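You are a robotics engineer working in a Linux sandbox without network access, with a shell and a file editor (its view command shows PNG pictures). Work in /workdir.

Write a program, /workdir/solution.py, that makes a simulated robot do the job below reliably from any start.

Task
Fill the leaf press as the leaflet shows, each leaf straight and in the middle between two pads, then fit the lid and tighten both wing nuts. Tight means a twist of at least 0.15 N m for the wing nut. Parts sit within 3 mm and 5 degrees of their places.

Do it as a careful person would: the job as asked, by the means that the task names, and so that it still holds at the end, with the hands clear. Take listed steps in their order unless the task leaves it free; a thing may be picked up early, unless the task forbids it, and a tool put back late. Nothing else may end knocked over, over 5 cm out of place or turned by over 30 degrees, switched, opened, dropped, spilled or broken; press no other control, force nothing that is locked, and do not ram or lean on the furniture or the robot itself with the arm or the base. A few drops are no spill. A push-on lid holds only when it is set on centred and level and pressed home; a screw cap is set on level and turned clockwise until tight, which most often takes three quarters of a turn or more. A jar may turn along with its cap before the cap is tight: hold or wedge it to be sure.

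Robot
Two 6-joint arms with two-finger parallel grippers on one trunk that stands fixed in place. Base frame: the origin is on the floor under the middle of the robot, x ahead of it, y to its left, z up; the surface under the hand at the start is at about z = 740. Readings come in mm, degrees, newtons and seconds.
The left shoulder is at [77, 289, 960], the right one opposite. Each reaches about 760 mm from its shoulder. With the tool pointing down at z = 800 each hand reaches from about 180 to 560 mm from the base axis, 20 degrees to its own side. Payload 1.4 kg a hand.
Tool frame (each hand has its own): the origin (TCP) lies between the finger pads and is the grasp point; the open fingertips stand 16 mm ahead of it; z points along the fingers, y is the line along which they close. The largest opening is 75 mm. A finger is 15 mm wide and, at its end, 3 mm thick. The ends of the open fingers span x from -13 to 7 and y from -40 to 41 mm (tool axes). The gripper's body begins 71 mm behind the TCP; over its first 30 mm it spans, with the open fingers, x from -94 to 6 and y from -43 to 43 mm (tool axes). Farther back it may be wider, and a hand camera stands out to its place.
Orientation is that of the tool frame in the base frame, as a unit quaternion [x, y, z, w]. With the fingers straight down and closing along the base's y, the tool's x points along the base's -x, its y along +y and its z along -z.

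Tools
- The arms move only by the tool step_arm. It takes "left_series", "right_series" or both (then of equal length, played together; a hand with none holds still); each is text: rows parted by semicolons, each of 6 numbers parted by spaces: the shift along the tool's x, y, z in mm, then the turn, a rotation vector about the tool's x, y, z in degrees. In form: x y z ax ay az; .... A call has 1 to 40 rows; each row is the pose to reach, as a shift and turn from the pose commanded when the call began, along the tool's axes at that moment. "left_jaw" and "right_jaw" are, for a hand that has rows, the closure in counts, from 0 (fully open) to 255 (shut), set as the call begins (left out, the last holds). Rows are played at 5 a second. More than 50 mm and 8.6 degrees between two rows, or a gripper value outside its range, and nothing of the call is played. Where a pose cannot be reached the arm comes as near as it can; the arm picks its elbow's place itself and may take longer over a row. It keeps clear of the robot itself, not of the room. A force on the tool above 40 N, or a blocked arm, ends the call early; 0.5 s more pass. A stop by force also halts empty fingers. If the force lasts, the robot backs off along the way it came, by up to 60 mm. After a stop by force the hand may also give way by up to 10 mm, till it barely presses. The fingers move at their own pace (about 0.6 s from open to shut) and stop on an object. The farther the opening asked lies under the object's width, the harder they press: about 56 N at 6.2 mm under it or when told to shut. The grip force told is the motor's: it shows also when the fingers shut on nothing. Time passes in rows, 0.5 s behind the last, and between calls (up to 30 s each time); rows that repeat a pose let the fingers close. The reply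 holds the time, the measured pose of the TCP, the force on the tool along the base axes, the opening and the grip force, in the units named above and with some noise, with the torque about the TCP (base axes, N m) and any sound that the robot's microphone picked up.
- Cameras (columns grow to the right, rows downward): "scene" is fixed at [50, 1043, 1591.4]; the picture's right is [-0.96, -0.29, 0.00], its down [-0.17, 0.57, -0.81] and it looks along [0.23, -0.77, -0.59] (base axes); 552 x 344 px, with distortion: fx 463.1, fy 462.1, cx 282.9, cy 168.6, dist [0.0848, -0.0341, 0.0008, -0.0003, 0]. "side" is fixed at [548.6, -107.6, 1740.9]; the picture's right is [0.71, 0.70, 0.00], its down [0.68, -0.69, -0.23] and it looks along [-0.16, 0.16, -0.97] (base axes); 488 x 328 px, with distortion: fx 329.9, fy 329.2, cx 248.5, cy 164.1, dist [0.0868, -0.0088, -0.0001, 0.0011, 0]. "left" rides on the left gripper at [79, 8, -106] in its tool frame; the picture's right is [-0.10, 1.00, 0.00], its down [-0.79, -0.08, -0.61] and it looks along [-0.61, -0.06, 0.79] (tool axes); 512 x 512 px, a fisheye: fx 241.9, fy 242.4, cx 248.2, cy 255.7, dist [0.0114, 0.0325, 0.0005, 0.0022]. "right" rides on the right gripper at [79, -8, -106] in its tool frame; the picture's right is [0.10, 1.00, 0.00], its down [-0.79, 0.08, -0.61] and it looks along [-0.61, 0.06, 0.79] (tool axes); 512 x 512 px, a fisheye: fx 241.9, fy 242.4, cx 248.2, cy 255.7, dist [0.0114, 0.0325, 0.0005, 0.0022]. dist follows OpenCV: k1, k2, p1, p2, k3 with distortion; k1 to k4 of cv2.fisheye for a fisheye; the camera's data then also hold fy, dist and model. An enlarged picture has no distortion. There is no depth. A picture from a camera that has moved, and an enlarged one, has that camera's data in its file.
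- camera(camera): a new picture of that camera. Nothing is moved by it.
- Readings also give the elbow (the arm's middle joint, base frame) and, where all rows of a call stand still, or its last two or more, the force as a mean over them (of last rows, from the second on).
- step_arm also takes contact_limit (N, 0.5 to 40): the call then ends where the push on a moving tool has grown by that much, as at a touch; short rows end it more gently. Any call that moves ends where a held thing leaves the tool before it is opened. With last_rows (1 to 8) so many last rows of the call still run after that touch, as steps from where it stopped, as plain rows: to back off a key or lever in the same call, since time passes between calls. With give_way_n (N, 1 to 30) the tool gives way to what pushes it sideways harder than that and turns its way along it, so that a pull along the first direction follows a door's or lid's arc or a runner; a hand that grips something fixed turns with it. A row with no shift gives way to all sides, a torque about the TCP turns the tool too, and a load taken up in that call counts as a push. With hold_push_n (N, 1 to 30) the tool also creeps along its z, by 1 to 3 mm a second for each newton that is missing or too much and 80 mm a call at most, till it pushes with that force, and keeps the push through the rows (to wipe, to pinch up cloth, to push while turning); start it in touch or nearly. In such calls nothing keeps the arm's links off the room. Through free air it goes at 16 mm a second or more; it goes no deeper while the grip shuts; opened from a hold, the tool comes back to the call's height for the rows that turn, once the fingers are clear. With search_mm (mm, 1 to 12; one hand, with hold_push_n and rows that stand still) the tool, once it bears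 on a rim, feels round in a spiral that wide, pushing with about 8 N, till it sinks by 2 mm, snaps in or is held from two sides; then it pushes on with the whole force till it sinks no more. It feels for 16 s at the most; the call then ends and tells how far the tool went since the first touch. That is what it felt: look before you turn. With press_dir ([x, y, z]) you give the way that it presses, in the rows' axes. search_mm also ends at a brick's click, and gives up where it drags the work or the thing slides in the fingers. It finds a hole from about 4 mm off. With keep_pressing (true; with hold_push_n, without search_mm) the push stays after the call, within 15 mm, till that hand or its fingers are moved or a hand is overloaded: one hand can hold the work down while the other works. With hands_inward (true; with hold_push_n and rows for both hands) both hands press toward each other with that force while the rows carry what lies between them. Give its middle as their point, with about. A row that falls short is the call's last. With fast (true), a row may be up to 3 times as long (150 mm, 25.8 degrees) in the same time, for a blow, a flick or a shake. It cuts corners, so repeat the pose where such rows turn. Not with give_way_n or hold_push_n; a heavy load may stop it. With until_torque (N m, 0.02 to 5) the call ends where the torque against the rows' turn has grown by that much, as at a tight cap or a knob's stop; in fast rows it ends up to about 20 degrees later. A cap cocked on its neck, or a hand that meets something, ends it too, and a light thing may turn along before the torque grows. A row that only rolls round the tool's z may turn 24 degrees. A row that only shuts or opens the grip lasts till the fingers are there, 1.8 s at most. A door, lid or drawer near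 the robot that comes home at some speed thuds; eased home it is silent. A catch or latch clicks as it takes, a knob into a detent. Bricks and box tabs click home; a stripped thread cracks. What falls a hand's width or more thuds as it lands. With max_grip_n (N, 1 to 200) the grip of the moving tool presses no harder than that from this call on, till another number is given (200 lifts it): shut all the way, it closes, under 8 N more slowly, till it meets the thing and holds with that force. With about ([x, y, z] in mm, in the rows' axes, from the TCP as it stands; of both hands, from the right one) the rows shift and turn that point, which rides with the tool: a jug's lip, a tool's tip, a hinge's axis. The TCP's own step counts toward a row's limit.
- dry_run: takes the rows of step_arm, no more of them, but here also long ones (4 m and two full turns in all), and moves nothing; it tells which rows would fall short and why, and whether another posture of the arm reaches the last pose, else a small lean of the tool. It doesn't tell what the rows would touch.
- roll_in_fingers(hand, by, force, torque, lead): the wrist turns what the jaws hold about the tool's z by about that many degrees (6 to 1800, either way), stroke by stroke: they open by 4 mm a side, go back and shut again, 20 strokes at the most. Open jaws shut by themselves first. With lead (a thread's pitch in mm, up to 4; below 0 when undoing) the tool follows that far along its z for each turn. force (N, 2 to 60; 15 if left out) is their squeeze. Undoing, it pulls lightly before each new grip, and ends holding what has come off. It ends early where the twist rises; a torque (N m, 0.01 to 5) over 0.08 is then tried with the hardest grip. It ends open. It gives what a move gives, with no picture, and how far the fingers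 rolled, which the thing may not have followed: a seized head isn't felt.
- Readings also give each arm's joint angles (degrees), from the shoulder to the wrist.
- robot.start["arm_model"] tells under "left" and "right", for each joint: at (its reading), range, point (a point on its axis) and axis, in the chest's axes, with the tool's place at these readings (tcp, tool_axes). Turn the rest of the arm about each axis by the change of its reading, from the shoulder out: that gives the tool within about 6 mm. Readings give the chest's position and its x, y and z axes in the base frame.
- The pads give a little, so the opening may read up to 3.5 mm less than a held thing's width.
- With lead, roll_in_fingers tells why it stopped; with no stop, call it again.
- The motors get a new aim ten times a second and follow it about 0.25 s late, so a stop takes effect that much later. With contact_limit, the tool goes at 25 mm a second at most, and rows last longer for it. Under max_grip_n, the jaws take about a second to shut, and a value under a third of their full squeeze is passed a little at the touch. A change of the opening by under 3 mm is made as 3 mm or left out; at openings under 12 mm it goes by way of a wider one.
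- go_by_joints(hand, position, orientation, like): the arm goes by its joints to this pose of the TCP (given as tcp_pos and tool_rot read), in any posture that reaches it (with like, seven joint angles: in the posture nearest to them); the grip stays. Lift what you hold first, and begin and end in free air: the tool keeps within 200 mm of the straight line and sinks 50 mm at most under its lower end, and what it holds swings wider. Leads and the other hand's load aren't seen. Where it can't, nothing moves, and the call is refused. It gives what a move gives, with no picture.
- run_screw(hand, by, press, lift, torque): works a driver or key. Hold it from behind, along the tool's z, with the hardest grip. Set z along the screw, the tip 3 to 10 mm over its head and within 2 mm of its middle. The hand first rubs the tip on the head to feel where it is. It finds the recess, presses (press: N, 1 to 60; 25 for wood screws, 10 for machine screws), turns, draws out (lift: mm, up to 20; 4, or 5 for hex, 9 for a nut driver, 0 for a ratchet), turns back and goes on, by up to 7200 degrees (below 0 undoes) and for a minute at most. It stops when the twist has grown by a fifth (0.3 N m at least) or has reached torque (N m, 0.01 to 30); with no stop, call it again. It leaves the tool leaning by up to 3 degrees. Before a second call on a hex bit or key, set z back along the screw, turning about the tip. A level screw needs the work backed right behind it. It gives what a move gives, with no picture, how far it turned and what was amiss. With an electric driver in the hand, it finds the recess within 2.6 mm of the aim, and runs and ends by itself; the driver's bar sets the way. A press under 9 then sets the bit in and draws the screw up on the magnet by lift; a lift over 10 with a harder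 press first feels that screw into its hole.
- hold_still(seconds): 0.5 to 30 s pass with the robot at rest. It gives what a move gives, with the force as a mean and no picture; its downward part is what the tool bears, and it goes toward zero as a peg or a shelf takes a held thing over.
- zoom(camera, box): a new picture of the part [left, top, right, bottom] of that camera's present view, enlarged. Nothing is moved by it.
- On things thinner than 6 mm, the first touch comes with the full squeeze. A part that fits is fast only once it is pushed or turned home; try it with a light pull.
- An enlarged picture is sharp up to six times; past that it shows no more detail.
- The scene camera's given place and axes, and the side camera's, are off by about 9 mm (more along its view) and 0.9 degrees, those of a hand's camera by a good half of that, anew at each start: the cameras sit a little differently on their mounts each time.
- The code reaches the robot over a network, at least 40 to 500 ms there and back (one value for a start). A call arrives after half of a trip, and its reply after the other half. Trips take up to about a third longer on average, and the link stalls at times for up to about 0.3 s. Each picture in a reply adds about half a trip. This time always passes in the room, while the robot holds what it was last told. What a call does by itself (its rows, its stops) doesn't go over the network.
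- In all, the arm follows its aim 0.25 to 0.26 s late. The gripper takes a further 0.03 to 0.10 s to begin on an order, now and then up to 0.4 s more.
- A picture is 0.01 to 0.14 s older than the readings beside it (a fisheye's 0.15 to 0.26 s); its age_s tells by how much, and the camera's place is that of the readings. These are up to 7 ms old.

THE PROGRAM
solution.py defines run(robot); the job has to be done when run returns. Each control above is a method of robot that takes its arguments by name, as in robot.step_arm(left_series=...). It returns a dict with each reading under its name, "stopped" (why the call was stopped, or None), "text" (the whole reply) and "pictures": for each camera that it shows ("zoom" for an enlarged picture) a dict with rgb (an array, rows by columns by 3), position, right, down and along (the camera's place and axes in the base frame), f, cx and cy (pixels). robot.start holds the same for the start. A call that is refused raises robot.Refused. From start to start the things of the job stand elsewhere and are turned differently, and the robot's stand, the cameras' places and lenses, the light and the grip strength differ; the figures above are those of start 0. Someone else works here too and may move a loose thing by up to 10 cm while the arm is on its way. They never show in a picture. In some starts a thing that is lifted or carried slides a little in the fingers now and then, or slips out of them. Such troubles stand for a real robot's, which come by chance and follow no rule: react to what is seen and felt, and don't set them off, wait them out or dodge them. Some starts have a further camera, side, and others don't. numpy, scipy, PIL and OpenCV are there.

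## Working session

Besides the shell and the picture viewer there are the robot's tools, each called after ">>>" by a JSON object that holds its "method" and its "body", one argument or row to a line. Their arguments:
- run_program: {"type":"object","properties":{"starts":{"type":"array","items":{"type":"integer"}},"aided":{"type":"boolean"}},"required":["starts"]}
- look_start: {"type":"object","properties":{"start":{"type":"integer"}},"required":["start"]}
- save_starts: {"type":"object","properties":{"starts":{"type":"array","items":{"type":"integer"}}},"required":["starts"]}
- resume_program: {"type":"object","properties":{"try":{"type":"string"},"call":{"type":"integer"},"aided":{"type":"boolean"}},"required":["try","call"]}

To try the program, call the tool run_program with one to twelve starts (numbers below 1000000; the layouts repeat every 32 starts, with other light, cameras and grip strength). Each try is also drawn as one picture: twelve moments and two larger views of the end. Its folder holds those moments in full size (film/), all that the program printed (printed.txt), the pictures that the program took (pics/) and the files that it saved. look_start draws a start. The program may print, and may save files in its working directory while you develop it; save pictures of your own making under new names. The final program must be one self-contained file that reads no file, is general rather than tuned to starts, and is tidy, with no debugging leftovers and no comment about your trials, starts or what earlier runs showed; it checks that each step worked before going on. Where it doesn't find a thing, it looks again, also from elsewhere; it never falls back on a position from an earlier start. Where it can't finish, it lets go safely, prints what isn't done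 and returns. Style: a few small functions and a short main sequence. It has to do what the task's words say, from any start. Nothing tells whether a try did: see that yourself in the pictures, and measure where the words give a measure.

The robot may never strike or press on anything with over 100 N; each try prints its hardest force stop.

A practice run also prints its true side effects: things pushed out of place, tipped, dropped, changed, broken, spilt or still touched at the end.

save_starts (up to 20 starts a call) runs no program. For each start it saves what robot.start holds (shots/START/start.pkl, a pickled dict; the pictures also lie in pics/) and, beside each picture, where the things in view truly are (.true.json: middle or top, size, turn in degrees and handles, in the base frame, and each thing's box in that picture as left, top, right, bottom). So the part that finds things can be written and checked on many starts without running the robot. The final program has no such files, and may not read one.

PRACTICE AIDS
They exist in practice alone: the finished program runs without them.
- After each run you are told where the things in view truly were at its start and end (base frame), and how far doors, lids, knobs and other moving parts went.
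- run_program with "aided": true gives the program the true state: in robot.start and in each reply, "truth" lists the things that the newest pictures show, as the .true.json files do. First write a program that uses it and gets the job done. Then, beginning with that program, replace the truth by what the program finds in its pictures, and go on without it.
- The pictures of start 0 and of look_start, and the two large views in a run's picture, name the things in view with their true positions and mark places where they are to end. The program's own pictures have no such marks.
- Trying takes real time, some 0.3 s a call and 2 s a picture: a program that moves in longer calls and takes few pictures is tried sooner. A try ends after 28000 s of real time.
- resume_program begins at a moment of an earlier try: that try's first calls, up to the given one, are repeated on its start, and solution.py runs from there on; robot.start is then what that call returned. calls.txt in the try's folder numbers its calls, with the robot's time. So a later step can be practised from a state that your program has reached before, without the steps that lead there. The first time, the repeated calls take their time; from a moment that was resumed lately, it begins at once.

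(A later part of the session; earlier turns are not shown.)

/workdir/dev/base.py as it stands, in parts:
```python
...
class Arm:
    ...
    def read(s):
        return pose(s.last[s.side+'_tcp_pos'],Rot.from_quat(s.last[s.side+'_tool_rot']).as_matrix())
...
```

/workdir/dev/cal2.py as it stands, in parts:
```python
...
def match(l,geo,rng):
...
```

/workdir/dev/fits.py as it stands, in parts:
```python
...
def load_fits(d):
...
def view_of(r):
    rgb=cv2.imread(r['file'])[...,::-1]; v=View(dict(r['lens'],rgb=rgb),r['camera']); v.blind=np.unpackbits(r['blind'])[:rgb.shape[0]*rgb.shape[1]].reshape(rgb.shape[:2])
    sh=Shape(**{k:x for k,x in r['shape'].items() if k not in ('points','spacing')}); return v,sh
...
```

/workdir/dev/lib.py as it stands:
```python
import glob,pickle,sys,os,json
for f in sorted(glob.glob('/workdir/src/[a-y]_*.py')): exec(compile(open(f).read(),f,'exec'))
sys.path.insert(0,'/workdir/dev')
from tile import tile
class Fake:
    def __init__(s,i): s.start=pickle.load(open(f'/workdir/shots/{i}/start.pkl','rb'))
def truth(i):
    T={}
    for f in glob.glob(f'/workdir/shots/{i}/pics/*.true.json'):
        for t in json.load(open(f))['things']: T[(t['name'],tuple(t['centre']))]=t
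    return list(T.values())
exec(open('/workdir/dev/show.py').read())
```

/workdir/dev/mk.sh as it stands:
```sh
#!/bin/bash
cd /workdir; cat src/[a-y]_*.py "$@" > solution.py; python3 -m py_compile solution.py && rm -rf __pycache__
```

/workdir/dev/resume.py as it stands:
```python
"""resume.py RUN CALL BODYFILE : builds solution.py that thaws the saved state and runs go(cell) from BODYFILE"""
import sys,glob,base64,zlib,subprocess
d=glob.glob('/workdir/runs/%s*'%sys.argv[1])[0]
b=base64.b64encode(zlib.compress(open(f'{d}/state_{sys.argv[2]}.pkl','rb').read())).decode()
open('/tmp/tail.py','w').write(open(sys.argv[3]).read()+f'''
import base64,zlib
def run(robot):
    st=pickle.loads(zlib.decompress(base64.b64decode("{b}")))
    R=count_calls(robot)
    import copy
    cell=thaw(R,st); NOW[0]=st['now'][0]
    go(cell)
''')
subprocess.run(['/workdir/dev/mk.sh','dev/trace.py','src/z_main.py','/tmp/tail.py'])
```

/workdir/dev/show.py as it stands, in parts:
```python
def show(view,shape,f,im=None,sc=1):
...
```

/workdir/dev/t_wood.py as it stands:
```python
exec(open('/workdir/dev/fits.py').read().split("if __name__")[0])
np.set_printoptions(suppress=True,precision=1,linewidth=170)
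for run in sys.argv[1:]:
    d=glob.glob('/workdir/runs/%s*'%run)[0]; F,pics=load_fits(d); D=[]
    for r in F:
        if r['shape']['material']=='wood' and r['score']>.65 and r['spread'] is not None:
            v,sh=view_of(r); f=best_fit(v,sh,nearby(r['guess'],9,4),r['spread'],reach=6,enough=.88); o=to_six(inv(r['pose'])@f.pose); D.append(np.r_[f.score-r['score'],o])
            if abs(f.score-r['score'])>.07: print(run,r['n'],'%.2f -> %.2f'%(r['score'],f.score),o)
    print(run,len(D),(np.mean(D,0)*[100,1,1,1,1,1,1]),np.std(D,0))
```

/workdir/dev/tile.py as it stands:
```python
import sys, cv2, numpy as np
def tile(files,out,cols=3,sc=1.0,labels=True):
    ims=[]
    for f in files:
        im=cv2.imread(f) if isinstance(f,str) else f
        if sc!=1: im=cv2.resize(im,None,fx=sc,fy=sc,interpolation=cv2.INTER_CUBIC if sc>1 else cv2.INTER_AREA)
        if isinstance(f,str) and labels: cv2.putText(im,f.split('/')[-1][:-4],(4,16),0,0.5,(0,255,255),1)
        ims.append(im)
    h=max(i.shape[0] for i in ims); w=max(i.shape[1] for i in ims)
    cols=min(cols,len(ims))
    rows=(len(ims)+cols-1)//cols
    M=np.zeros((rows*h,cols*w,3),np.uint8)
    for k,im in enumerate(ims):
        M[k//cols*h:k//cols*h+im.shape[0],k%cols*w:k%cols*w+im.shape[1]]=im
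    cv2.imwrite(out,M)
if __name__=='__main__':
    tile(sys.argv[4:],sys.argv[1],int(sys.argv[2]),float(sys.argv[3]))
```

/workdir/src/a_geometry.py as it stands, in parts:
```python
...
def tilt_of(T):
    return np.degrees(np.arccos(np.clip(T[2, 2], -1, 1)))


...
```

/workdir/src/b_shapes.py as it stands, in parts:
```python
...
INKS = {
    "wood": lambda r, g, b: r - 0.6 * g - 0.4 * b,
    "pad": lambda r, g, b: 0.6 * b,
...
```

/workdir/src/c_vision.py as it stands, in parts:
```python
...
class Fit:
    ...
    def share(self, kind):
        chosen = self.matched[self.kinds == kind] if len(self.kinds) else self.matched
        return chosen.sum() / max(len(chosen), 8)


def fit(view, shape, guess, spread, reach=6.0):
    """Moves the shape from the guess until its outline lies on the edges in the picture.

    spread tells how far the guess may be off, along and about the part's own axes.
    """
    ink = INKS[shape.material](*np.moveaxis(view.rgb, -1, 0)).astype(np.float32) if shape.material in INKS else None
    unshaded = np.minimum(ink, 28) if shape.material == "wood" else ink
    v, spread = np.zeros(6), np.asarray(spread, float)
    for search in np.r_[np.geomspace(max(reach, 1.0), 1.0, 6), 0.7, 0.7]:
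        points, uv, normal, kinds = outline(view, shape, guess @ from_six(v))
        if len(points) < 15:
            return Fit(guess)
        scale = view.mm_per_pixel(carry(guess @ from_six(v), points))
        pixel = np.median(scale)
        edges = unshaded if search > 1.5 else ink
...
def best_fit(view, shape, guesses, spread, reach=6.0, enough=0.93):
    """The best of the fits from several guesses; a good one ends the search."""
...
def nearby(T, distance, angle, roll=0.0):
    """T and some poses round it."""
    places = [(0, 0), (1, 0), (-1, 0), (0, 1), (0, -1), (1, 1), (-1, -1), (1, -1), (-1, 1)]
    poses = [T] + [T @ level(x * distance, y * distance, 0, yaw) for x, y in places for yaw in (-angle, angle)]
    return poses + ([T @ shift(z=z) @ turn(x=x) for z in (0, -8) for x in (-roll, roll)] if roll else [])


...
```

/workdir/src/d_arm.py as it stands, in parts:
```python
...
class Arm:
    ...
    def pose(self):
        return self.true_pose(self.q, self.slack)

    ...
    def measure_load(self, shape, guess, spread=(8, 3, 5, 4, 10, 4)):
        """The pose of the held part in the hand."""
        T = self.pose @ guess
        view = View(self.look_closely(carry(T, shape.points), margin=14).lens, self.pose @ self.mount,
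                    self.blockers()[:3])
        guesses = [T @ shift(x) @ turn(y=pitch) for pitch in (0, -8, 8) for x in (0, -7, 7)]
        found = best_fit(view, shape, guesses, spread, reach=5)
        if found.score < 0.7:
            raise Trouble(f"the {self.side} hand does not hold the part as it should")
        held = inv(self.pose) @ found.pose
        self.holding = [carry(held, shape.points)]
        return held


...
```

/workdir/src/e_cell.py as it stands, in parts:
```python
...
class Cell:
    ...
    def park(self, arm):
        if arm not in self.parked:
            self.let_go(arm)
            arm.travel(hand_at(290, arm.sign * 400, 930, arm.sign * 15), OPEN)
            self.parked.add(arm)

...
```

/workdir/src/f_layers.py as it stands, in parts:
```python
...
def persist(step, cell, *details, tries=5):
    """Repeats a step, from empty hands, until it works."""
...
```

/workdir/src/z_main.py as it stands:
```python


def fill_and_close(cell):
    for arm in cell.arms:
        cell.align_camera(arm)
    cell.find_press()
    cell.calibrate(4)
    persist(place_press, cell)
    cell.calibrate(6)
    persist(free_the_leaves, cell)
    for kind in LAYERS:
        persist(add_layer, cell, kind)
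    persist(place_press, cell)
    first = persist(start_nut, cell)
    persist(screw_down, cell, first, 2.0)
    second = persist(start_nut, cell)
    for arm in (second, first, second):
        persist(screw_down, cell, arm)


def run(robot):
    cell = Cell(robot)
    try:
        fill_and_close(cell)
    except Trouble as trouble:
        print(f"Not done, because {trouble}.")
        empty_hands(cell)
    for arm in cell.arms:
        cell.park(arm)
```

```bash
cd /workdir; sed -i 's/"wood": lambda r, g, b: r - 0.6 \* g - 0.4 \* b,/"wood": lambda r, g, b: r - 0.8 * g - np.maximum(b - np.maximum(0.82 * r, 150), 0),/' src/b_shapes.py; sed -i 's/np.minimum(ink, 28)/np.minimum(ink, 35)/' src/c_vision.py; python3 dev/t_wood.py 019_start10 019_start1 018_start0; python3 dev/fits.py 019_start10 129 133 135
```

```text
019_start10 11 0.96 -> 0.18 [-0.3 29.1 -1.2  0.4 -1.2  0.6]
019_start10 22 0.95 -> 0.83 [ 0.1 -0.1 -0.5 -0.2 -0.2  0. ]
019_start10 133 0.92 -> 0.84 [ 0.1  0.4 -1.   0.5 -0.7 -0.2]
019_start10 135 0.99 -> 0.82 [ 1.1  0.8 -1.6  0.6 -1.5 -0.2]
019_start10 135 0.99 -> 0.84 [ 0.1  0.4 -1.6  0.6 -1.4 -0.2]
019_start10 144 0.97 -> 0.85 [ 0.5  3.  -1.   4.4 -0.4  0.2]
019_start10 38 [-4.6  0.2  0.9 -0.4  0.2 -0.1 -0. ] [0.1 0.5 4.7 0.5 0.7 0.5 0.1]
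019_start1 11 0.93 -> 0.59 [ 5.9  0.4  0.7  0.4  0.3 -0.1]
019_start1 26 [-1.6  0.2  0.   0.   0.   0.  -0. ] [0.1 1.1 0.1 0.1 0.1 0.1 0. ]
018_start0 35 0.82 -> 0.92 [-0.2 -1.1 -1.2 -0.7  0.2 -0.2]
018_start0 44 0.98 -> 0.86 [ 0.1 -1.8  3.   0.2  0.2  0.1]
018_start0 26 [-0.5 -0.  -0.1  0.   0.   0.   0. ] [0.  0.1 0.4 0.7 0.2 0.1 0.1]
```

```bash
cd /workdir; cat > dev/t_lid.py <<'E'
exec(open('/workdir/dev/fits.py').read().split("if __name__")[0])
np.set_printoptions(suppress=True,precision=1,linewidth=170)
d=glob.glob('/workdir/runs/%s*'%sys.argv[1])[0]; F,pics=load_fits(d); ims=[]
for n in map(int,sys.argv[2:]):
    r=[r for r in F if r['n']==n and r['shape']['material']=='wood'][0]; v,sh=view_of(r)
    f=best_fit(v,sh,nearby(r['guess'],9,4),r['spread'],reach=8,enough=.88); print(n,f.score,f.pose[:3,3],tilt_of(f.pose),'old',r['pose'][:3,3],tilt_of(r['pose']))
    ims.append(show(v,sh,f))
tile(ims,'/workdir/view/t.png',3,.9)
E
python3 dev/t_lid.py 019_start10 130 135 144
```

```text
130 0.7763975155279503 [293.6  39.9 797.7] 0.7960155801253116 old [293.8  37.9 799.2] 0.5963336712105376
135 0.8531073446327684 [293.4  37.8 741.8] 1.9827934485690872 old [294.2  36.7 743.5] 0.4308176891982517
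144 0.8296703296703297 [293.9  36.3 741.2] 4.154542242638676 old [296.2  36.  742.3] 0.8878810926147791
```

View /workdir/view/t.png

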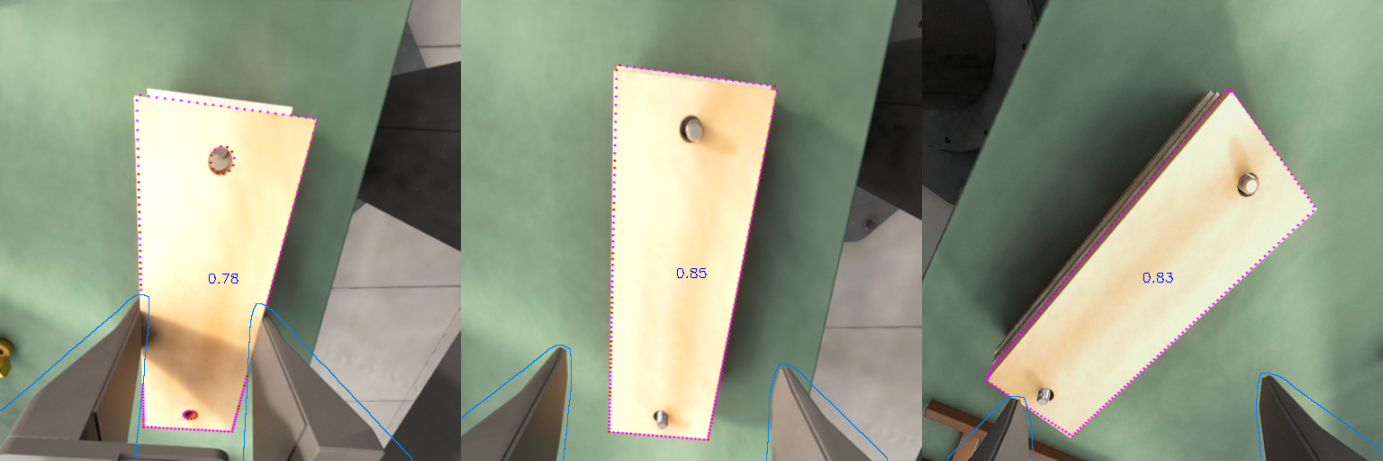

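```bash
cd /workdir; sed -i 's/"wood": lambda r, g, b: r - 0.8 \* g - .*/"wood": lambda r, g, b: r - 0.8 * g,/' src/b_shapes.py
python3 - <<'E'
def sub(f,a,b):
    s=open(f).read(); assert s.count(a)==1,(f,a,s.count(a)); open(f,'w').write(s.replace(a,b))
sub('src/d_arm.py','''        found = best_fit(view, shape, guesses, spread, reach=5)
''','''        fits = best_fit(view, shape, [T], spread, reach=1.2), best_fit(view, shape, guesses, spread, reach=5)
        found = max(fits, key=lambda found: found.score + 0.4 * found.share("hole"))
''')
E
cat > dev/exp13.py <<'E'
def go(cell):
    first = persist(start_nut, cell,tries=2)
    persist(screw_down, cell, first, 2.0,tries=2)
    second = persist(start_nut, cell,tries=2)
    for arm in (second, first, second):
        persist(screw_down, cell, arm,tries=2)
    for arm in cell.arms: cell.park(arm)
E
python3 dev/resume.py 019_start10 419 dev/exp13.py
```

```text
(no output)
```

>>> {"method": "resume_program", "body": {
  "try": "019_start10",
  "call": 419
}}

```text
start 10: the program crashed; ended at 805 s after 52 calls; force stops 0; side effects: none; picture: runs/021_start10/film.png
truly, at the start (base frame, mm): press base middle [306.0, 40.0, 769.0], turned 106.0 degrees; blotting pad middle [298.0, 308.0, 754.0], turned -92.0 degrees; red oak leaf middle [367.0, -123.0, 753.0], turned -82.0 degrees; blotting pad middle [383.0, 305.0, 754.0], turned -92.0 degrees; yellow beech leaf middle [452.0, -112.0, 753.0], turned -82.0 degrees; blotting pad middle [468.0, 303.0, 754.0], turned -92.0 degrees; green salal leaf middle [283.0, -134.0, 753.0], turned -82.0 degrees; blotting pad middle [553.0, 301.0, 754.0], turned -92.0 degrees; press lid middle [555.0, -132.0, 758.0], turned -77.0 degrees; wing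 nut middle [462.0, 102.0, 750.0], turned -86.0 degrees; wing nut middle [563.0, 61.0, 746.0], turned -174.0 degrees; leaf rest middle [409.0, -117.0, 746.0], turned -82.0 degrees; oak tray middle [375.0, 590.0, 751.0], turned -90.0 degrees; pad rest middle [425.0, 304.0, 746.0], turned -92.0 degrees; twin vase middle [557.0, 600.0, 789.0], turned -90.0 degrees; blue t-shirt middle [498.0, -569.0, 742.0], its own corners (two of the hem, then the upper outer ends) [[246.0, -436.0, 742.0], [292.0, -766.0, 742.0], [647.0, -803.0, 743.0], [577.0, -303.0, 743.0]], the middle of its top edge [699.0, -541.0, 742.0], 100% lying open
truly, at the end (base frame, mm): press base middle [308.0, 36.0, 769.0], turned 80.0 degrees; blotting pad middle [316.0, 30.0, 780.0], turned -110.0 degrees; red oak leaf middle [312.0, 2.0, 775.0], turned 79.0 degrees; blotting pad middle [370.0, 8.0, 742.0], turned -106.0 degrees; yellow beech leaf middle [347.0, -35.0, 761.0], turned -9.0 degrees; blotting pad middle [360.0, -41.0, 762.0], turned 170.0 degrees; green salal leaf middle [390.0, -42.0, 745.0], turned 36.0 degrees; blotting pad middle [355.0, -16.0, 775.0], turned -128.0 degrees; press lid middle [304.0, 35.0, 798.0], turned -97.0 degrees; wing nut middle [463.0, 101.0, 750.0], turned -109.0 degrees; wing nut middle [563.0, 61.0, 746.0], turned -174.0 degrees; pad rest middle [425.0, 304.0, 746.0], turned -92.0 degrees; leaf rest middle [409.0, -117.0, 746.0], turned -82.0 degrees; leaf press leaflet middle [737.0, 141.0, 873.0], turned -96.0 degrees; blue t-shirt middle [498.0, -569.0, 742.0], its own corners (two of the hem, then the upper outer ends) [[246.0, -436.0, 742.0], [292.0, -766.0, 742.0], [647.0, -803.0, 743.0], [577.0, -303.0, 743.0]], the middle of its top edge [699.0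, -541.0, 742.0], 100% lying open
 y87.4 t3.9) s0.52 post0.00
[750 p9] sight_press left MISSED top(634.0 237.0 744.7 y87.8 t3.6) s0.53 post0.00
[759 p13] sight_press left MISSED top(630.5 274.6 754.9 y86.8 t3.7) s0.53 post0.00
[768 p16] sight_press right MISSED top(663.6 -51.0 736.1 y-3.4 t3.9) s0.61 post0.00
[772 p17] TROUBLE in steady : the press is not to be seen
Trying again, because the press is not to be seen.
[786 p19] sight_nut left [454.68 103.32] -> (455.9 103.4 738.4 y93.6 t0.6)
[790 p20] sight_nut left [456.04 103.39] -> (453.0 104.3 737.1 y93.6 t1.3)
[803 p20] grip_nut left rel-180 tilt0 w13.9
[803 p21] measure_load [ 0.2  -1.57  1.06 -0.05  0.1   0.14] w13.9 s1.00 r0.12 post0.00 hole0.00
[805 p21] note left STOP stopped in row 3 (left hand): the held thing left the tool; the commanded pose is now the measured one
[805 p21] TROUBLE in steady : the left arm was stopped on its way: stopped in row 3 (left hand): the held thing left the tool; the commanded pose is now the measured one
Traceback (most recent call last):
  File "solution.py", line 1912, in run
    go(cell)
    ~~^^^^^^
  File "solution.py", line 1899, in go
    first = persist(start_nut, cell,tries=2)
  File "solution.py", line 1779, in g
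    try: r=f(*a,**k)
           ~^^^^^^^^
  File "solution.py", line 1433, in persist
    return step(cell, *details)
  File "solution.py", line 1779, in g
    try: r=f(*a,**k)
           ~^^^^^^^^
  File "solution.py", line 1695, in start_nut
    steady(cell, cell.other(arm))
    ~~~~~~^^^^^^^^^^^^^^^^^^^^^^^
  File "solution.py", line 1779, in g
    try: r=f(*a,**k)
           ~^^^^^^^^
  File "solution.py", line 1665, in steady
    cell.use(arm).travel(shift(z=40) @ hand, OPEN, height=CRUISE + 20)
    ~~~~~~~~^^^^^
  File "solution.py", line 991, in use
    self.park(self.other(arm))
    ~~~~~~~~~^^^^^^^^^^^^^^^^^
  File "solution.py", line 986, in park
    arm.travel(hand_at(290, arm.sign * 400, 930, arm.sign * 15), OPEN)
    ~~~~~~~~~~^^^^^^^^^^^^^^^^^^^^^^^^^^^^^^^^^^^^^^^^^^^^^^^^^^^^^^^^
  File "solution.py", line 792, in travel
    raise Trouble(f"the {self.side} arm was stopped on its way: {stopped}")
<run_path>.Trouble: the left arm was stopped on its way: stopped in row 3 (left hand): the held thing left the tool; the commanded pose is now the measured one
```

```bash
cd /workdir; head -12 runs/021_start10/printed.txt | cut -c1-200; ls runs/021_start10/pics | head -5; python3 dev/tile.py view/t.png 3 0.8 $(ls runs/021_start10/pics/*.png | sort -V | sed -n '1,7p' | grep -v "000_\(scene\|side\)" | head -6)
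```

```text
[720 p4] sight_nut left [452.77 105.16] -> (454.6 104.9 738.6 y94.1 t0.5)
[724 p5] sight_nut left [454.68 104.81] -> (452.0 106.7 736.5 y94.2 t1.2)
[732 p5] grip_nut left rel-180 tilt0 w13.9
[732 p6] measure_load [-0.91 -0.19  0.14 -0.29  0.3   0.08] w13.9 s0.99 r0.11 post0.00 hole0.00
[742 p7] sight_press right MISSED top(288.2 43.0 745.0 y87.4 t3.9) s0.52 post0.00
[750 p9] sight_press left MISSED top(634.0 237.0 744.7 y87.8 t3.6) s0.53 post0.00
[759 p13] sight_press left MISSED top(630.5 274.6 754.9 y86.8 t3.7) s0.53 post0.00
[768 p16] sight_press right MISSED top(663.6 -51.0 736.1 y-3.4 t3.9) s0.61 post0.00
[772 p17] TROUBLE in steady : the press is not to be seen
Trying again, because the press is not to be seen.
[786 p19] sight_nut left [454.68 103.32] -> (455.9 103.4 738.4 y93.6 t0.6)
[790 p20] sight_nut left [456.04 103.39] -> (453.0 104.3 737.1 y93.6 t1.3)
471_scene.json
471_scene.png
472_left.json
472_left.png
473_right.json
```

View /workdir/view/t.png

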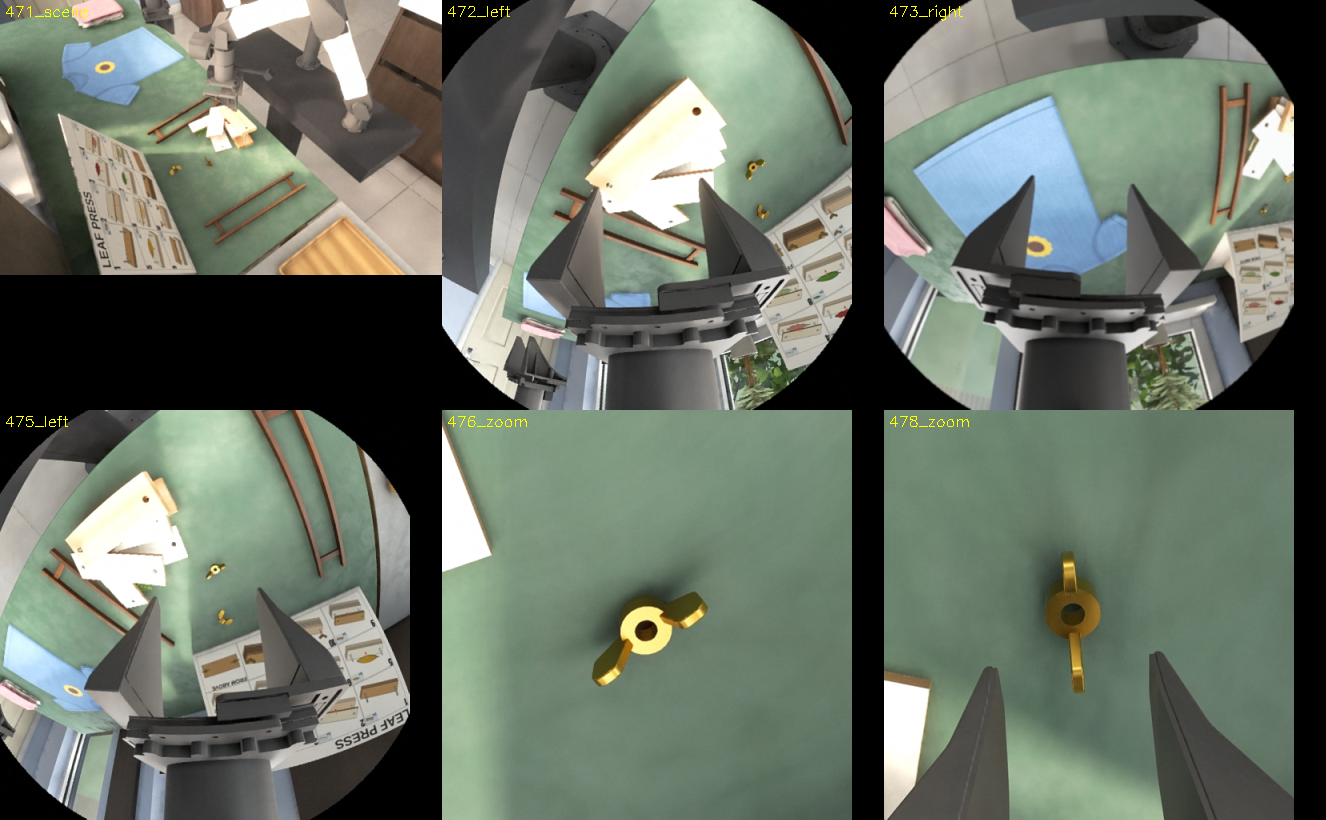

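```bash
cd /workdir; dev/mk.sh dev/trace.py src/z_main.py
```

```text
(no output)
```

>>> {"method": "run_program", "body": {
  "starts": [1,11]
}}

```text
start 1: the program ran to its end; ended at 2607 s after 1005 calls; force stops 0; side effects: none; picture: runs/022_start1/film.png
truly, at the start (base frame, mm): press base middle [381.0, 120.0, 769.0], turned 149.0 degrees; blotting pad middle [283.0, 421.0, 754.0], turned -94.0 degrees; red oak leaf middle [357.0, -75.0, 753.0], turned -91.0 degrees; blotting pad middle [368.0, 415.0, 754.0], turned -94.0 degrees; yellow beech leaf middle [442.0, -77.0, 753.0], turned -91.0 degrees; blotting pad middle [453.0, 409.0, 754.0], turned -94.0 degrees; green salal leaf middle [272.0, -73.0, 753.0], turned -91.0 degrees; blotting pad middle [538.0, 403.0, 754.0], turned -94.0 degrees; press lid middle [526.0, -78.0, 758.0], turned -91.0 degrees; wing nut middle [452.0, 228.0, 746.0], turned 162.0 degrees; wing nut middle [567.0, 253.0, 750.0], turned -86.0 degrees; leaf rest middle [399.0, -76.0, 746.0], turned -91.0 degrees; pad rest middle [410.0, 412.0, 746.0], turned -94.0 degrees; oak tray middle [375.0, 690.0, 751.0], turned -90.0 degrees; twin vase middle [557.0, 700.0, 789.0], turned -90.0 degrees; blue t-shirt middle [498.0, -469.0, 742.0], its own corners (two of the hem, then the upper outer ends) [[246.0, -336.0, 742.0], [292.0, -666.0, 742.0], [647.0, -703.0, 743.0], [577.0, -203.0, 743.0]], the middle of its top edge [699.0, -441.0, 742.0], 100% lying open
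truly, at the end (base frame, mm): press base middle [643.0, -38.0, 769.0], turned 100.0 degrees; blotting pad middle [643.0, -39.0, 756.0], turned -80.0 degrees; red oak leaf middle [649.0, -57.0, 759.0], turned 89.0 degrees; blotting pad middle [645.0, -39.0, 762.0], turned -81.0 degrees; yellow beech leaf middle [654.0, -47.0, 765.0], turned -93.0 degrees; blotting pad middle [643.0, -39.0, 767.0], turned 100.0 degrees; green salal leaf middle [647.0, -50.0, 770.0], turned -81.0 degrees; blotting pad middle [642.0, -37.0, 773.0], turned 100.0 degrees; press lid middle [642.0, -37.0, 782.0], turned 100.0 degrees; wing nut middle [654.0, -103.0, 798.0], turned 50.0 degrees; wing nut middle [632.0, 28.0, 797.0], turned -100.0 degrees; pad rest middle [410.0, 412.0, 746.0], turned -94.0 degrees; blue t-shirt middle [498.0, -469.0, 742.0], its own corners (two of the hem, then the upper outer ends) [[246.0, -336.0, 742.0], [292.0, -666.0, 742.0], [647.0, -703.0, 743.0], [577.0, -203.0, 743.0]], the middle of its top edge [699.0, -441.0, 742.0], 100% lying open; oak tray middle [375.0, 690.0, 751.0], turned -90.0 degrees; leaf rest middle [396.0, -103.0, 746.0], turned -101.0 degrees; twin vase middle [557.0, 700.0, 789.0], turned -90.0 degrees
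t -70 F[-0.5  0.  -0.4] M[-0.23  0.02  0.  ] w13.2
[2457 p232] stroke right turned 18 hard True
[2457 p232] persist == DONE screw_down  call 930 cpu 64
[2473 p233] sight_press right MISSED top(316.6 81.2 753.4 y87.0 t5.4) s0.35 post0.00
[2483 p235] sight_press left (395.3 81.7 742.0 y75.8 t0.0) top(398.4 79.6 771.3 y75.8 t4.4) s0.71 bolts 0.00 n24 off[-1.3 -3.5 29.3  0.1]
[2493 p236] sight_press right MISSED top(398.9 79.1 752.0 y80.0 t9.3) s0.62 post0.00
[2503 p238] sight_press left (431.6 67.6 742.0 y66.3 t0.0) top(436.1 63.8 789.6 y66.3 t7.0) s0.82 bolts 0.10 n80 off[-0.4 -7.  48.1 -0.2]
[2513 p239] sight_press right MISSED top(433.0 81.5 749.2 y55.7 t7.4) s0.43 post0.00
[2523 p241] sight_press left MISSED top(532.4 73.8 741.8 y89.3 t0.4) s0.03 post0.00
[2523 p242] sight_press left MISSED top(490.6 13.0 739.0 y22.9 t1.1) s0.05 post0.00
[2528 p244] sight_press left MISSED top(524.9 48.7 744.0 y55.7 t1.3) s0.45 post0.00
[2533 p246] sight_press left MISSED top(496.6 66.4 741.4 y55.5 t0.8) s0.50 post0.00
[2537 p248] sight_press left MISSED top(516.7 64.3 742.4 y55.1 t0.9) s0.49 post0.00
[2545 p250] sight_press right (516.2 9.8 742.0 y57.5 t0.0) top(515.4 10.0 757.8 y57.5 t0.9) s0.72 bolts 0.10 n89 off[-1.   0.7 15.5  0. ]
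[2545 p250] TROUBLE in steady : the press cannot be held
Trying again, because the press cannot be held.
[2554 p251] sight_press right MISSED top(514.5 -27.5 748.7 y62.0 t4.6) s0.52 post0.00
[2563 p253] sight_press left MISSED top(546.9 19.5 740.7 y101.6 t2.3) s0.09 post0.00
[2568 p255] sight_press left MISSED top(557.2 22.7 746.1 y64.1 t2.2) s0.51 post0.00
[2572 p257] sight_press left MISSED top(525.7 46.6 752.8 y66.2 t2.3) s0.51 post0.00
[2572 p258] sight_press left MISSED top(535.4 -30.1 744.4 y117.7 t0.4) s0.12 post0.00
[2578 p260] sight_press left MISSED top(551.7 -20.5 736.1 y108.0 t1.3) s0.11 post0.00
[2586 p262] sight_press right MISSED top(569.0 -25.0 746.8 y81.9 t1.0) s0.45 post0.00
[2590 p264] sight_press right (615.0 -18.3 742.2 y89.2 t0.0) top(614.3 -17.7 736.6 y89.1 t0.7) s0.86 bolts 0.54 n37 off[ 0.5  0.5 -6.2 -0.1]
[2590 p264] TROUBLE in steady : the press cannot be held
Trying again, because the press cannot be held.
[2596 p264] TROUBLE in steady : the press cannot be held
Trying again, because the press cannot be held.
[2600 p264] TROUBLE in steady : the press cannot be held
Trying again, because the press cannot be held.
[2602 p264] TROUBLE in steady : the press cannot be held
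Not done, because the press cannot be held.

start 11: the program ran to its end; ended at 764 s after 404 calls; force stops 0; side effects: none; picture: runs/022_start11/film.png
truly, at the start (base frame, mm): press base middle [368.0, 188.0, 769.0], turned 175.0 degrees; blotting pad middle [275.0, 368.0, 754.0], turned -94.0 degrees; red oak leaf middle [359.0, -102.0, 753.0], turned -84.0 degrees; blotting pad middle [360.0, 361.0, 754.0], turned -94.0 degrees; yellow beech leaf middle [444.0, -93.0, 753.0], turned -84.0 degrees; blotting pad middle [445.0, 355.0, 754.0], turned -94.0 degrees; green salal leaf middle [275.0, -110.0, 753.0], turned -84.0 degrees; blotting pad middle [530.0, 349.0, 754.0], turned -94.0 degrees; press lid middle [528.0, -84.0, 758.0], turned -84.0 degrees; wing nut middle [532.0, 200.0, 746.0], turned -105.0 degrees; wing nut middle [501.0, 78.0, 746.0], turned 77.0 degrees; leaf rest middle [401.0, -97.0, 746.0], turned -84.0 degrees; pad rest middle [403.0, 358.0, 746.0], turned -94.0 degrees; oak tray middle [375.0, 640.0, 751.0], turned -90.0 degrees; twin vase middle [557.0, 650.0, 789.0], turned -90.0 degrees
truly, at the end (base frame, mm): press base middle [307.0, 73.0, 769.0], turned 102.0 degrees; blotting pad middle [308.0, 74.0, 756.0], turned -78.0 degrees; red oak leaf middle [310.0, 75.0, 760.0], turned 101.0 degrees; blotting pad middle [308.0, 75.0, 763.0], turned -78.0 degrees; yellow beech leaf middle [305.0, 74.0, 766.0], turned 101.0 degrees; blotting pad middle [307.0, 72.0, 769.0], turned -79.0 degrees; green salal leaf middle [275.0, -110.0, 753.0], turned -84.0 degrees; blotting pad middle [530.0, 349.0, 754.0], turned -94.0 degrees; press lid middle [528.0, -84.0, 758.0], turned -84.0 degrees; wing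 nut middle [532.0, 200.0, 746.0], turned -105.0 degrees; wing nut middle [501.0, 78.0, 746.0], turned 77.0 degrees; pad rest middle [403.0, 358.0, 746.0], turned -94.0 degrees; blue t-shirt middle [498.0, -519.0, 742.0], its own corners (two of the hem, then the upper outer ends) [[246.0, -386.0, 742.0], [292.0, -716.0, 742.0], [647.0, -753.0, 743.0], [577.0, -253.0, 743.0]], the middle of its top edge [699.0, -491.0, 742.0], 100% lying open; oak tray middle [375.0, 640.0, 751.0], turned -90.0 degrees; leaf rest middle [401.0, -97.0, 746.0], turned -84.0 degrees; twin vase middle [557.0, 650.0, 789.0], turned -90.0 degrees
2 65.2 741.8 y101.5 t0.0) top(306.7 66.7 742.3 y100.6 t0.7) s0.99 bolts 0.86 n218 off[ 1.1 -1.8  0.5 -0.8]
[697 p125] side_view_error [ 1.2  0.9  1.8 -1. ]
[699 p126] measure_load [-0.08  0.01  0.04  0.07 -0.04 -0.02] w55.6 s0.98 r0.10 post0.00 hole1.00
[714 p127] measure_load [-0.02  0.02 -0.05 -0.19 -0.    0.01] w55.6 s0.96 r0.11 post0.00 hole0.83
[720 p128] sight_press left (305.0 65.9 743.4 y99.5 t0.0) top(304.0 66.2 746.2 y100.0 t1.0) s0.92 bolts 0.96 n112 off[0.3 0.9 2.  0.5]
[720 p128] misplaced pad OK [0.92 0.84 2.77 0.16 0.93 0.49] s0.93 r0.13 post0.00 hole0.00
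[720 p128] persist == DONE add_layer pad call 376 cpu 40
[729 p130] sight right green leaf (268.0 -122.0 748.0 y96.0 t0.0) -> (269.4 -119.7 752.3 y-84.7 t0.0) s0.94 r0.20 post0.00 hole0.00
[729 p130] plan_move green leaf (269.4 -119.7 752.3 y-84.7 t0.0) right at-3 tilt-10 -> (305.0 65.9 772.9 y99.5 t0.0)
[729 p130] TROUBLE in fetch : the right hand cannot reach its aim
Trying again, because the right hand cannot reach its aim.
[735 p132] sight right green leaf (268.0 -120.0 748.0 y96.0 t0.0) -> (269.1 -119.7 752.5 y-84.8 t0.0) s0.94 r0.19 post0.00 hole0.00
[735 p132] plan_move green leaf (269.1 -119.7 752.5 y-84.8 t0.0) right at-3 tilt-10 -> (305.0 65.9 772.9 y99.5 t0.0)
[735 p132] TROUBLE in fetch : the right hand cannot reach its aim
Trying again, because the right hand cannot reach its aim.
[742 p134] sight right green leaf (268.0 -120.0 748.0 y96.0 t0.0) -> (268.7 -119.5 752.1 y-84.8 t0.0) s0.93 r0.20 post0.00 hole0.00
[742 p134] plan_move green leaf (268.7 -119.5 752.1 y-84.8 t0.0) right at-3 tilt-10 -> (305.0 65.9 772.9 y99.5 t0.0)
[742 p134] TROUBLE in fetch : the right hand cannot reach its aim
Trying again, because the right hand cannot reach its aim.
[748 p136] sight right green leaf (268.0 -120.0 748.0 y96.0 t0.0) -> (269.6 -119.3 755.0 y-84.6 t0.0) s0.97 r0.17 post0.00 hole0.00
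[748 p136] plan_move green leaf (269.6 -119.3 755.0 y-84.6 t0.0) right at-3 tilt-10 -> (305.0 65.9 772.9 y99.5 t0.0)
[748 p136] TROUBLE in fetch : the right hand cannot reach its aim
Trying again, because the right hand cannot reach its aim.
[755 p138] sight right green leaf (268.0 -122.0 748.0 y96.0 t0.0) -> (269.0 -119.4 752.5 y-84.6 t0.0) s0.97 r0.17 post0.00 hole0.00
[755 p138] plan_move green leaf (269.0 -119.4 752.5 y-84.6 t0.0) right at-3 tilt-10 -> (305.0 65.9 772.9 y99.5 t0.0)
[755 p138] TROUBLE in fetch : the right hand cannot reach its aim
Not done, because the right hand cannot reach its aim.
```

```bash
cd /workdir; cat > dev/brief.py <<'E'
"""brief.py RUN [from_t [to_t]] : condensed log"""
import sys,glob,re
d=glob.glob('/workdir/runs/%s*'%sys.argv[1])[0]; a=float(sys.argv[2]) if len(sys.argv)>2 else 0; b=float(sys.argv[3]) if len(sys.argv)>3 else 1e9
pat=sys.argv[4] if len(sys.argv)>4 else r'TROUBLE|DONE|STOP|BAD|MISSED|MOVED|Not done|rake|NONE|misplaced|side_view|Error'
t=0
for l in open(d+'/printed.txt'):
    m=re.match(r'\[(\d+) ',l)
    if m: t=int(m[1])
    if a<=t<=b and re.search(pat,l): print(l.rstrip().replace('persist == ','').replace(' post0.00','').replace(' hole0.00','').replace('; the commanded pose is now the measured one','')[:170])
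E
python3 dev/brief.py 022_start1 0 1250 | cut -c1-130; ls runs | tail -3
```

```text
[54 p11] sight_press right MISSED top(382.7 118.7 744.6 y148.5 t2.2) s0.61 post0.44
[143 p26] DONE place_press  call 66 cpu 6
[207 p41] DONE free_the_leaves  call 98 cpu 8
[247 p47] side_view_error [-0.7 -0.4 -0.1  0. ]
[270 p50] misplaced pad OK [ 0.88 -0.72  2.09  0.08  0.61 -0.  ] s0.97 r0.10
[270 p50] DONE add_layer pad call 128 cpu 10
[307 p56] side_view_error [-3.9  0.3 -1.1 -0.4]
[330 p59] misplaced red leaf BAD [ 2.8  -1.22 -0.59 -0.57  0.13 -0.29] s0.96 r0.15
[382 p64] side_view_error [-0.3  0.3 -0.3 -0.1]
[397 p67] misplaced red leaf BAD [ 1.91 -1.28 -2.19  0.17 -0.49  0.12] s0.99 r0.12
[435 p72] side_view_error [-0.3  1.8  0.5 -0.2]
[456 p75] misplaced red leaf OK [ 1.11  0.3  -1.7  -0.02 -0.21 -0.03] s0.98 r0.13
[456 p75] DONE add_layer red leaf call 215 cpu 15
[491 p81] side_view_error [-0.2 -0.4 -0.  -0. ]
[508 p84] misplaced pad OK [-0.82 -0.35  2.    0.13  0.53 -0.01] s0.98 r0.08
[508 p84] DONE add_layer pad call 241 cpu 17
[547 p90] side_view_error [-3.5 -0.9 -0.7 -0.1]
[565 p93] misplaced yellow leaf OK [ 1.46  0.16 -2.36 -0.69  1.77  0.02] s1.00 r0.10
[565 p93] DONE add_layer yellow leaf call 270 cpu 20
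[612 p99] side_view_error [-0.1  1.4  2.8 -0.7]
[638 p102] misplaced pad OK [-0.95  0.76  2.55 -0.17 -0.41  0.36] s0.95 r0.09
[638 p102] DONE add_layer pad call 302 cpu 21
[675 p108] side_view_error [-3.  -1.2 -0.7 -0.3]
[693 p111] misplaced green leaf OK [ 0.53  0.11 -0.68 -0.5   0.48  0.44] s1.00 r0.10
[693 p111] DONE add_layer green leaf call 330 cpu 24
[740 p117] side_view_error [ 0.5  1.6  1.4 -0.4]
[765 p120] misplaced pad OK [-1.42  0.39  2.87 -0.03 -1.1   0.48] s0.95 r0.12
[765 p120] DONE add_layer pad call 361 cpu 26
[807 p126] side_view_error [-3.1 -1.7 -0.6 -0.1]
[827 p129] misplaced lid OK [ 0.37 -0.96  1.   -0.5  -0.15  0.08] s0.99 r0.06
[827 p129] DONE add_layer lid call 389 cpu 28
[864 p137] DONE place_press  call 408 cpu 29
[1051 p150] sight_press right MISSED top(305.8 68.1 759.4 y81.2 t2.2) s0.66
[1051 p150] TROUBLE in start_nut : the press cannot be measured
[1136 p157] sight_press right MISSED top(307.8 64.6 760.0 y81.2 t2.3) s0.67
[1136 p157] TROUBLE in start_nut : the press cannot be measured
[1246 p166] DONE start_nut  call 555 cpu 45
021_start10
022_start1
022_start11
```

```bash
cd /workdir; for r in 019_start10 019_start1 020_start10 021_start10 022_start1 022_start11; do echo $r $(ls -lt --time-style=+%H:%M runs/$r/pics | awk 'NR==2{print $6} END{print $6}') $(ls -l --time-style=+%H:%M runs/$r/printed.txt runs/$r/solution.py| awk '{print $6}'); done; python3 dev/brief.py 022_start1 864 1420 . | cut -c1-175
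```

```text
019_start10 00:00 00:00 21:45 21:27
019_start1 00:00 00:00 22:01 21:27
020_start10 00:00 00:00 22:23 22:19
021_start10 00:00 00:00 22:44 22:29
022_start1 00:00 00:00 00:01 22:45
022_start11 00:00 00:00 22:59 22:45
[864 p137] sight_press left (300.9 90.2 741.7 y80.8 t0.0) top(299.4 90.2 742.5 y80.7 t1.2) s0.99 bolts 0.95 n20 off[-0.3  1.6  1.3 -0.1]
[864 p137] DONE place_press  call 408 cpu 29
[867 p139] sight_nut left [433.5 448.5] -> None
[867 p140] sight_nut left [443.   244.35] -> (441.5 237.2 749.6 y164.0 t115.1)
[867 p140] plan_restaging left (np.float64(73.94740126355292), -30) put (420.0 -170.0 760.3 y167.4 t127.0)
[875 p141] sight_nut left [444.03 245.86] -> (433.2 235.2 747.3 y163.1 t115.4)
[890 p141] grip_nut left rel-90 tilt-30 w37.6
[917 p142] sight_nut right [ 431.88 -173.61] -> (432.0 -181.1 750.0 y75.4 t113.4)
[917 p142] plan_restaging right (np.float64(75.38364399202649), 0) put (420.0 -170.0 757.4 y124.8 t180.0)
[922 p143] sight_nut right [ 440.91 -183.42] -> (432.5 -180.9 747.9 y75.7 t115.8)
[940 p143] grip_nut right rel0 tilt0 w13.7
[962 p144] sight_nut right [ 421.83 -168.24] -> (423.6 -170.1 746.8 y-60.1 t115.1)
[962 p144] plan_restaging right (np.float64(29.884106224754703), 47) put (420.0 -170.0 764.7 y99.8 t143.0)
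[966 p145] sight_nut right [ 415.74 -174.64] -> (425.8 -167.1 746.1 y-60.4 t116.0)
[981 p145] grip_nut right rel90 tilt47 w37.0
[1003 p146] sight_nut right [ 418.67 -161.82] -> (425.5 -171.3 734.7 y9.9 t2.8)
[1007 p147] sight_nut right [ 425.92 -171.05] -> (423.5 -170.4 736.4 y10.6 t2.1)
[1019 p147] grip_nut right rel0 tilt0 w13.9
[1019 p148] measure_load [ 0.45  0.28 -0.4   0.12 -0.01 -0.6 ] w13.9 s0.92 r0.14
[1029 p149] sight_press left (292.0 89.5 742.0 y80.6 t0.0) top(291.7 90.5 736.3 y80.6 t1.3) s0.85 bolts 0.33 n112 off[ 1.   1.4 -5.3  0.1]
[1051 p150] sight_press right MISSED top(305.8 68.1 759.4 y81.2 t2.2) s0.66
[1051 p150] TROUBLE in start_nut : the press cannot be measured
Trying again, because the press cannot be measured.
[1084 p152] sight_nut left [315.1  -84.34] -> None
[1084 p153] sight_nut left [ 427.88 -169.87] -> (431.3 -173.3 735.1 y9.7 t0.3)
[1093 p154] sight_nut right [ 431.3  -173.37] -> (425.2 -172.8 734.9 y9.7 t2.4)
[1103 p154] grip_nut right rel0 tilt0 w13.9
[1103 p155] measure_load [-0.74  0.4   3.09  1.14  5.34  0.4 ] w13.9 s0.94 r0.21
[1114 p156] sight_press left (292.0 88.3 742.0 y79.9 t0.0) top(291.8 89.3 736.1 y79.9 t1.2) s0.84 bolts 0.43 n112 off[ 0.2  1.5 -5.5 -0.9]
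[1136 p157] sight_press right MISSED top(307.8 64.6 760.0 y81.2 t2.3) s0.67
[1136 p157] TROUBLE in start_nut : the press cannot be measured
Trying again, because the press cannot be measured.
[1168 p159] sight_nut left [363.5  397.12] -> None
[1168 p160] sight_nut left [ 426.73 -169.4 ] -> (429.4 -173.4 734.2 y-170.2 t0.5)
[1179 p161] sight_nut right [ 429.38 -173.51] -> (422.4 -171.5 735.3 y10.0 t2.3)
[1191 p161] grip_nut right rel-180 tilt0 w13.9
[1191 p162] measure_load [ 1.18  0.65  0.49  0.27 -0.51 -0.45] w13.9 s0.90 r0.16
[1202 p163] sight_press left (292.2 87.8 742.0 y79.6 t0.0) top(291.8 88.9 736.1 y79.6 t1.3) s0.84 bolts 0.30 n112 off[ 0.6  1.  -5.4 -0.7]
[1224 p164] sight_press right (299.8 88.1 742.6 y81.2 t0.0) top(299.9 85.1 745.2 y80.5 t2.6) s0.84 bolts 0.77 n57 off[-3.1 -0.5  1.5 -0.8]
[1224 p165] measure_load [ 0.39  0.21 -0.9   0.54 -0.08  0.26] w13.9 s0.97 r0.15
[1245 p165] turn_about right -184 F[0.4 1.4 0.4] M[-0.08  0.05  0.04] w13.9
[1246 p166] sight_nut_on_bolt right [ 0.  -0.2  0.4 -1.   1.5  0.7] in press [-68.4   1.3  50.9] s0.97
[1246 p166] DONE start_nut  call 555 cpu 45
[1253 p167] sight_nut_on_bolt right [-1.8  0.9  0.4 -0.1 -0.7  0.2] in press [-66.8   2.5  51.3] s0.97
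[1268 p167] turn_about right -178 F[-0.4 -0.9 -0.8] M[-0.06  0.04  0.07] w13.9
[1270 p167] stroke right turned 165 hard False
[1276 p168] sight_nut_on_bolt right [ 1.1 -1.7  0.6  0.1  1.   0.2] in press [-67.2   4.1  50.8] s0.97
[1291 p168] turn_about right -180 F[0.6 0.3 0.4] M[ 0.01 -0.03  0.03] w13.9
[1292 p168] stroke right turned 167 hard False
[1299 p169] sight_nut_on_bolt right [-1.2  0.9  0.7 -0.1 -0.9  0.5] in press [-67.6   5.3  50.5] s0.98
[1313 p169] turn_about right -181 F[-1.2 -1.4  0.2] M[-0.08  0.07  0.04] w13.9
[1315 p169] stroke right turned 168 hard False
[1321 p170] sight_nut_on_bolt right [-0.1 -1.3  0.8  0.2  1.   0. ] in press [-67.4   5.8  49.9] s0.97
[1336 p170] turn_about right -181 F[1.3 0.8 0.2] M[-0.09  0.1   0.01] w13.9
[1338 p170] stroke right turned 167 hard False
[1338 p170] DONE screw_down  call 579 cpu 46
[1352 p172] sight_nut left [423.91 448.91] -> None
[1352 p173] sight_nut left [559.41 275.48] -> (562.6 276.7 735.6 y95.1 t0.3)
[1360 p174] sight_nut left [562.6  276.72] -> None
[1360 p174] grip_nut left rel0 tilt0 MOVED
[1367 p175] sight_nut left [562.6  276.72] -> None
[1370 p177] sight_nut left [417.61 449.26] -> None
[1370 p178] sight_nut left [499.68 224.82] -> (502.7 225.7 734.8 y98.8 t0.2)
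[1378 p179] sight_nut left [502.67 225.73] -> (495.1 225.1 739.2 y99.0 t1.1)
[1393 p179] grip_nut left rel0 tilt0 w14.1
[1393 p180] measure_load [-0.44  0.81 -0.85  1.46 -1.06 -0.  ] w14.1 s0.97 r0.11
[1403 p181] sight_press right (306.4 93.5 742.2 y85.2 t0.0) top(299.3 91.6 744.4 y79.8 t2.6) s0.75 bolts 0.97 n35 off[1.9 0.7 1.3 0.4]
```

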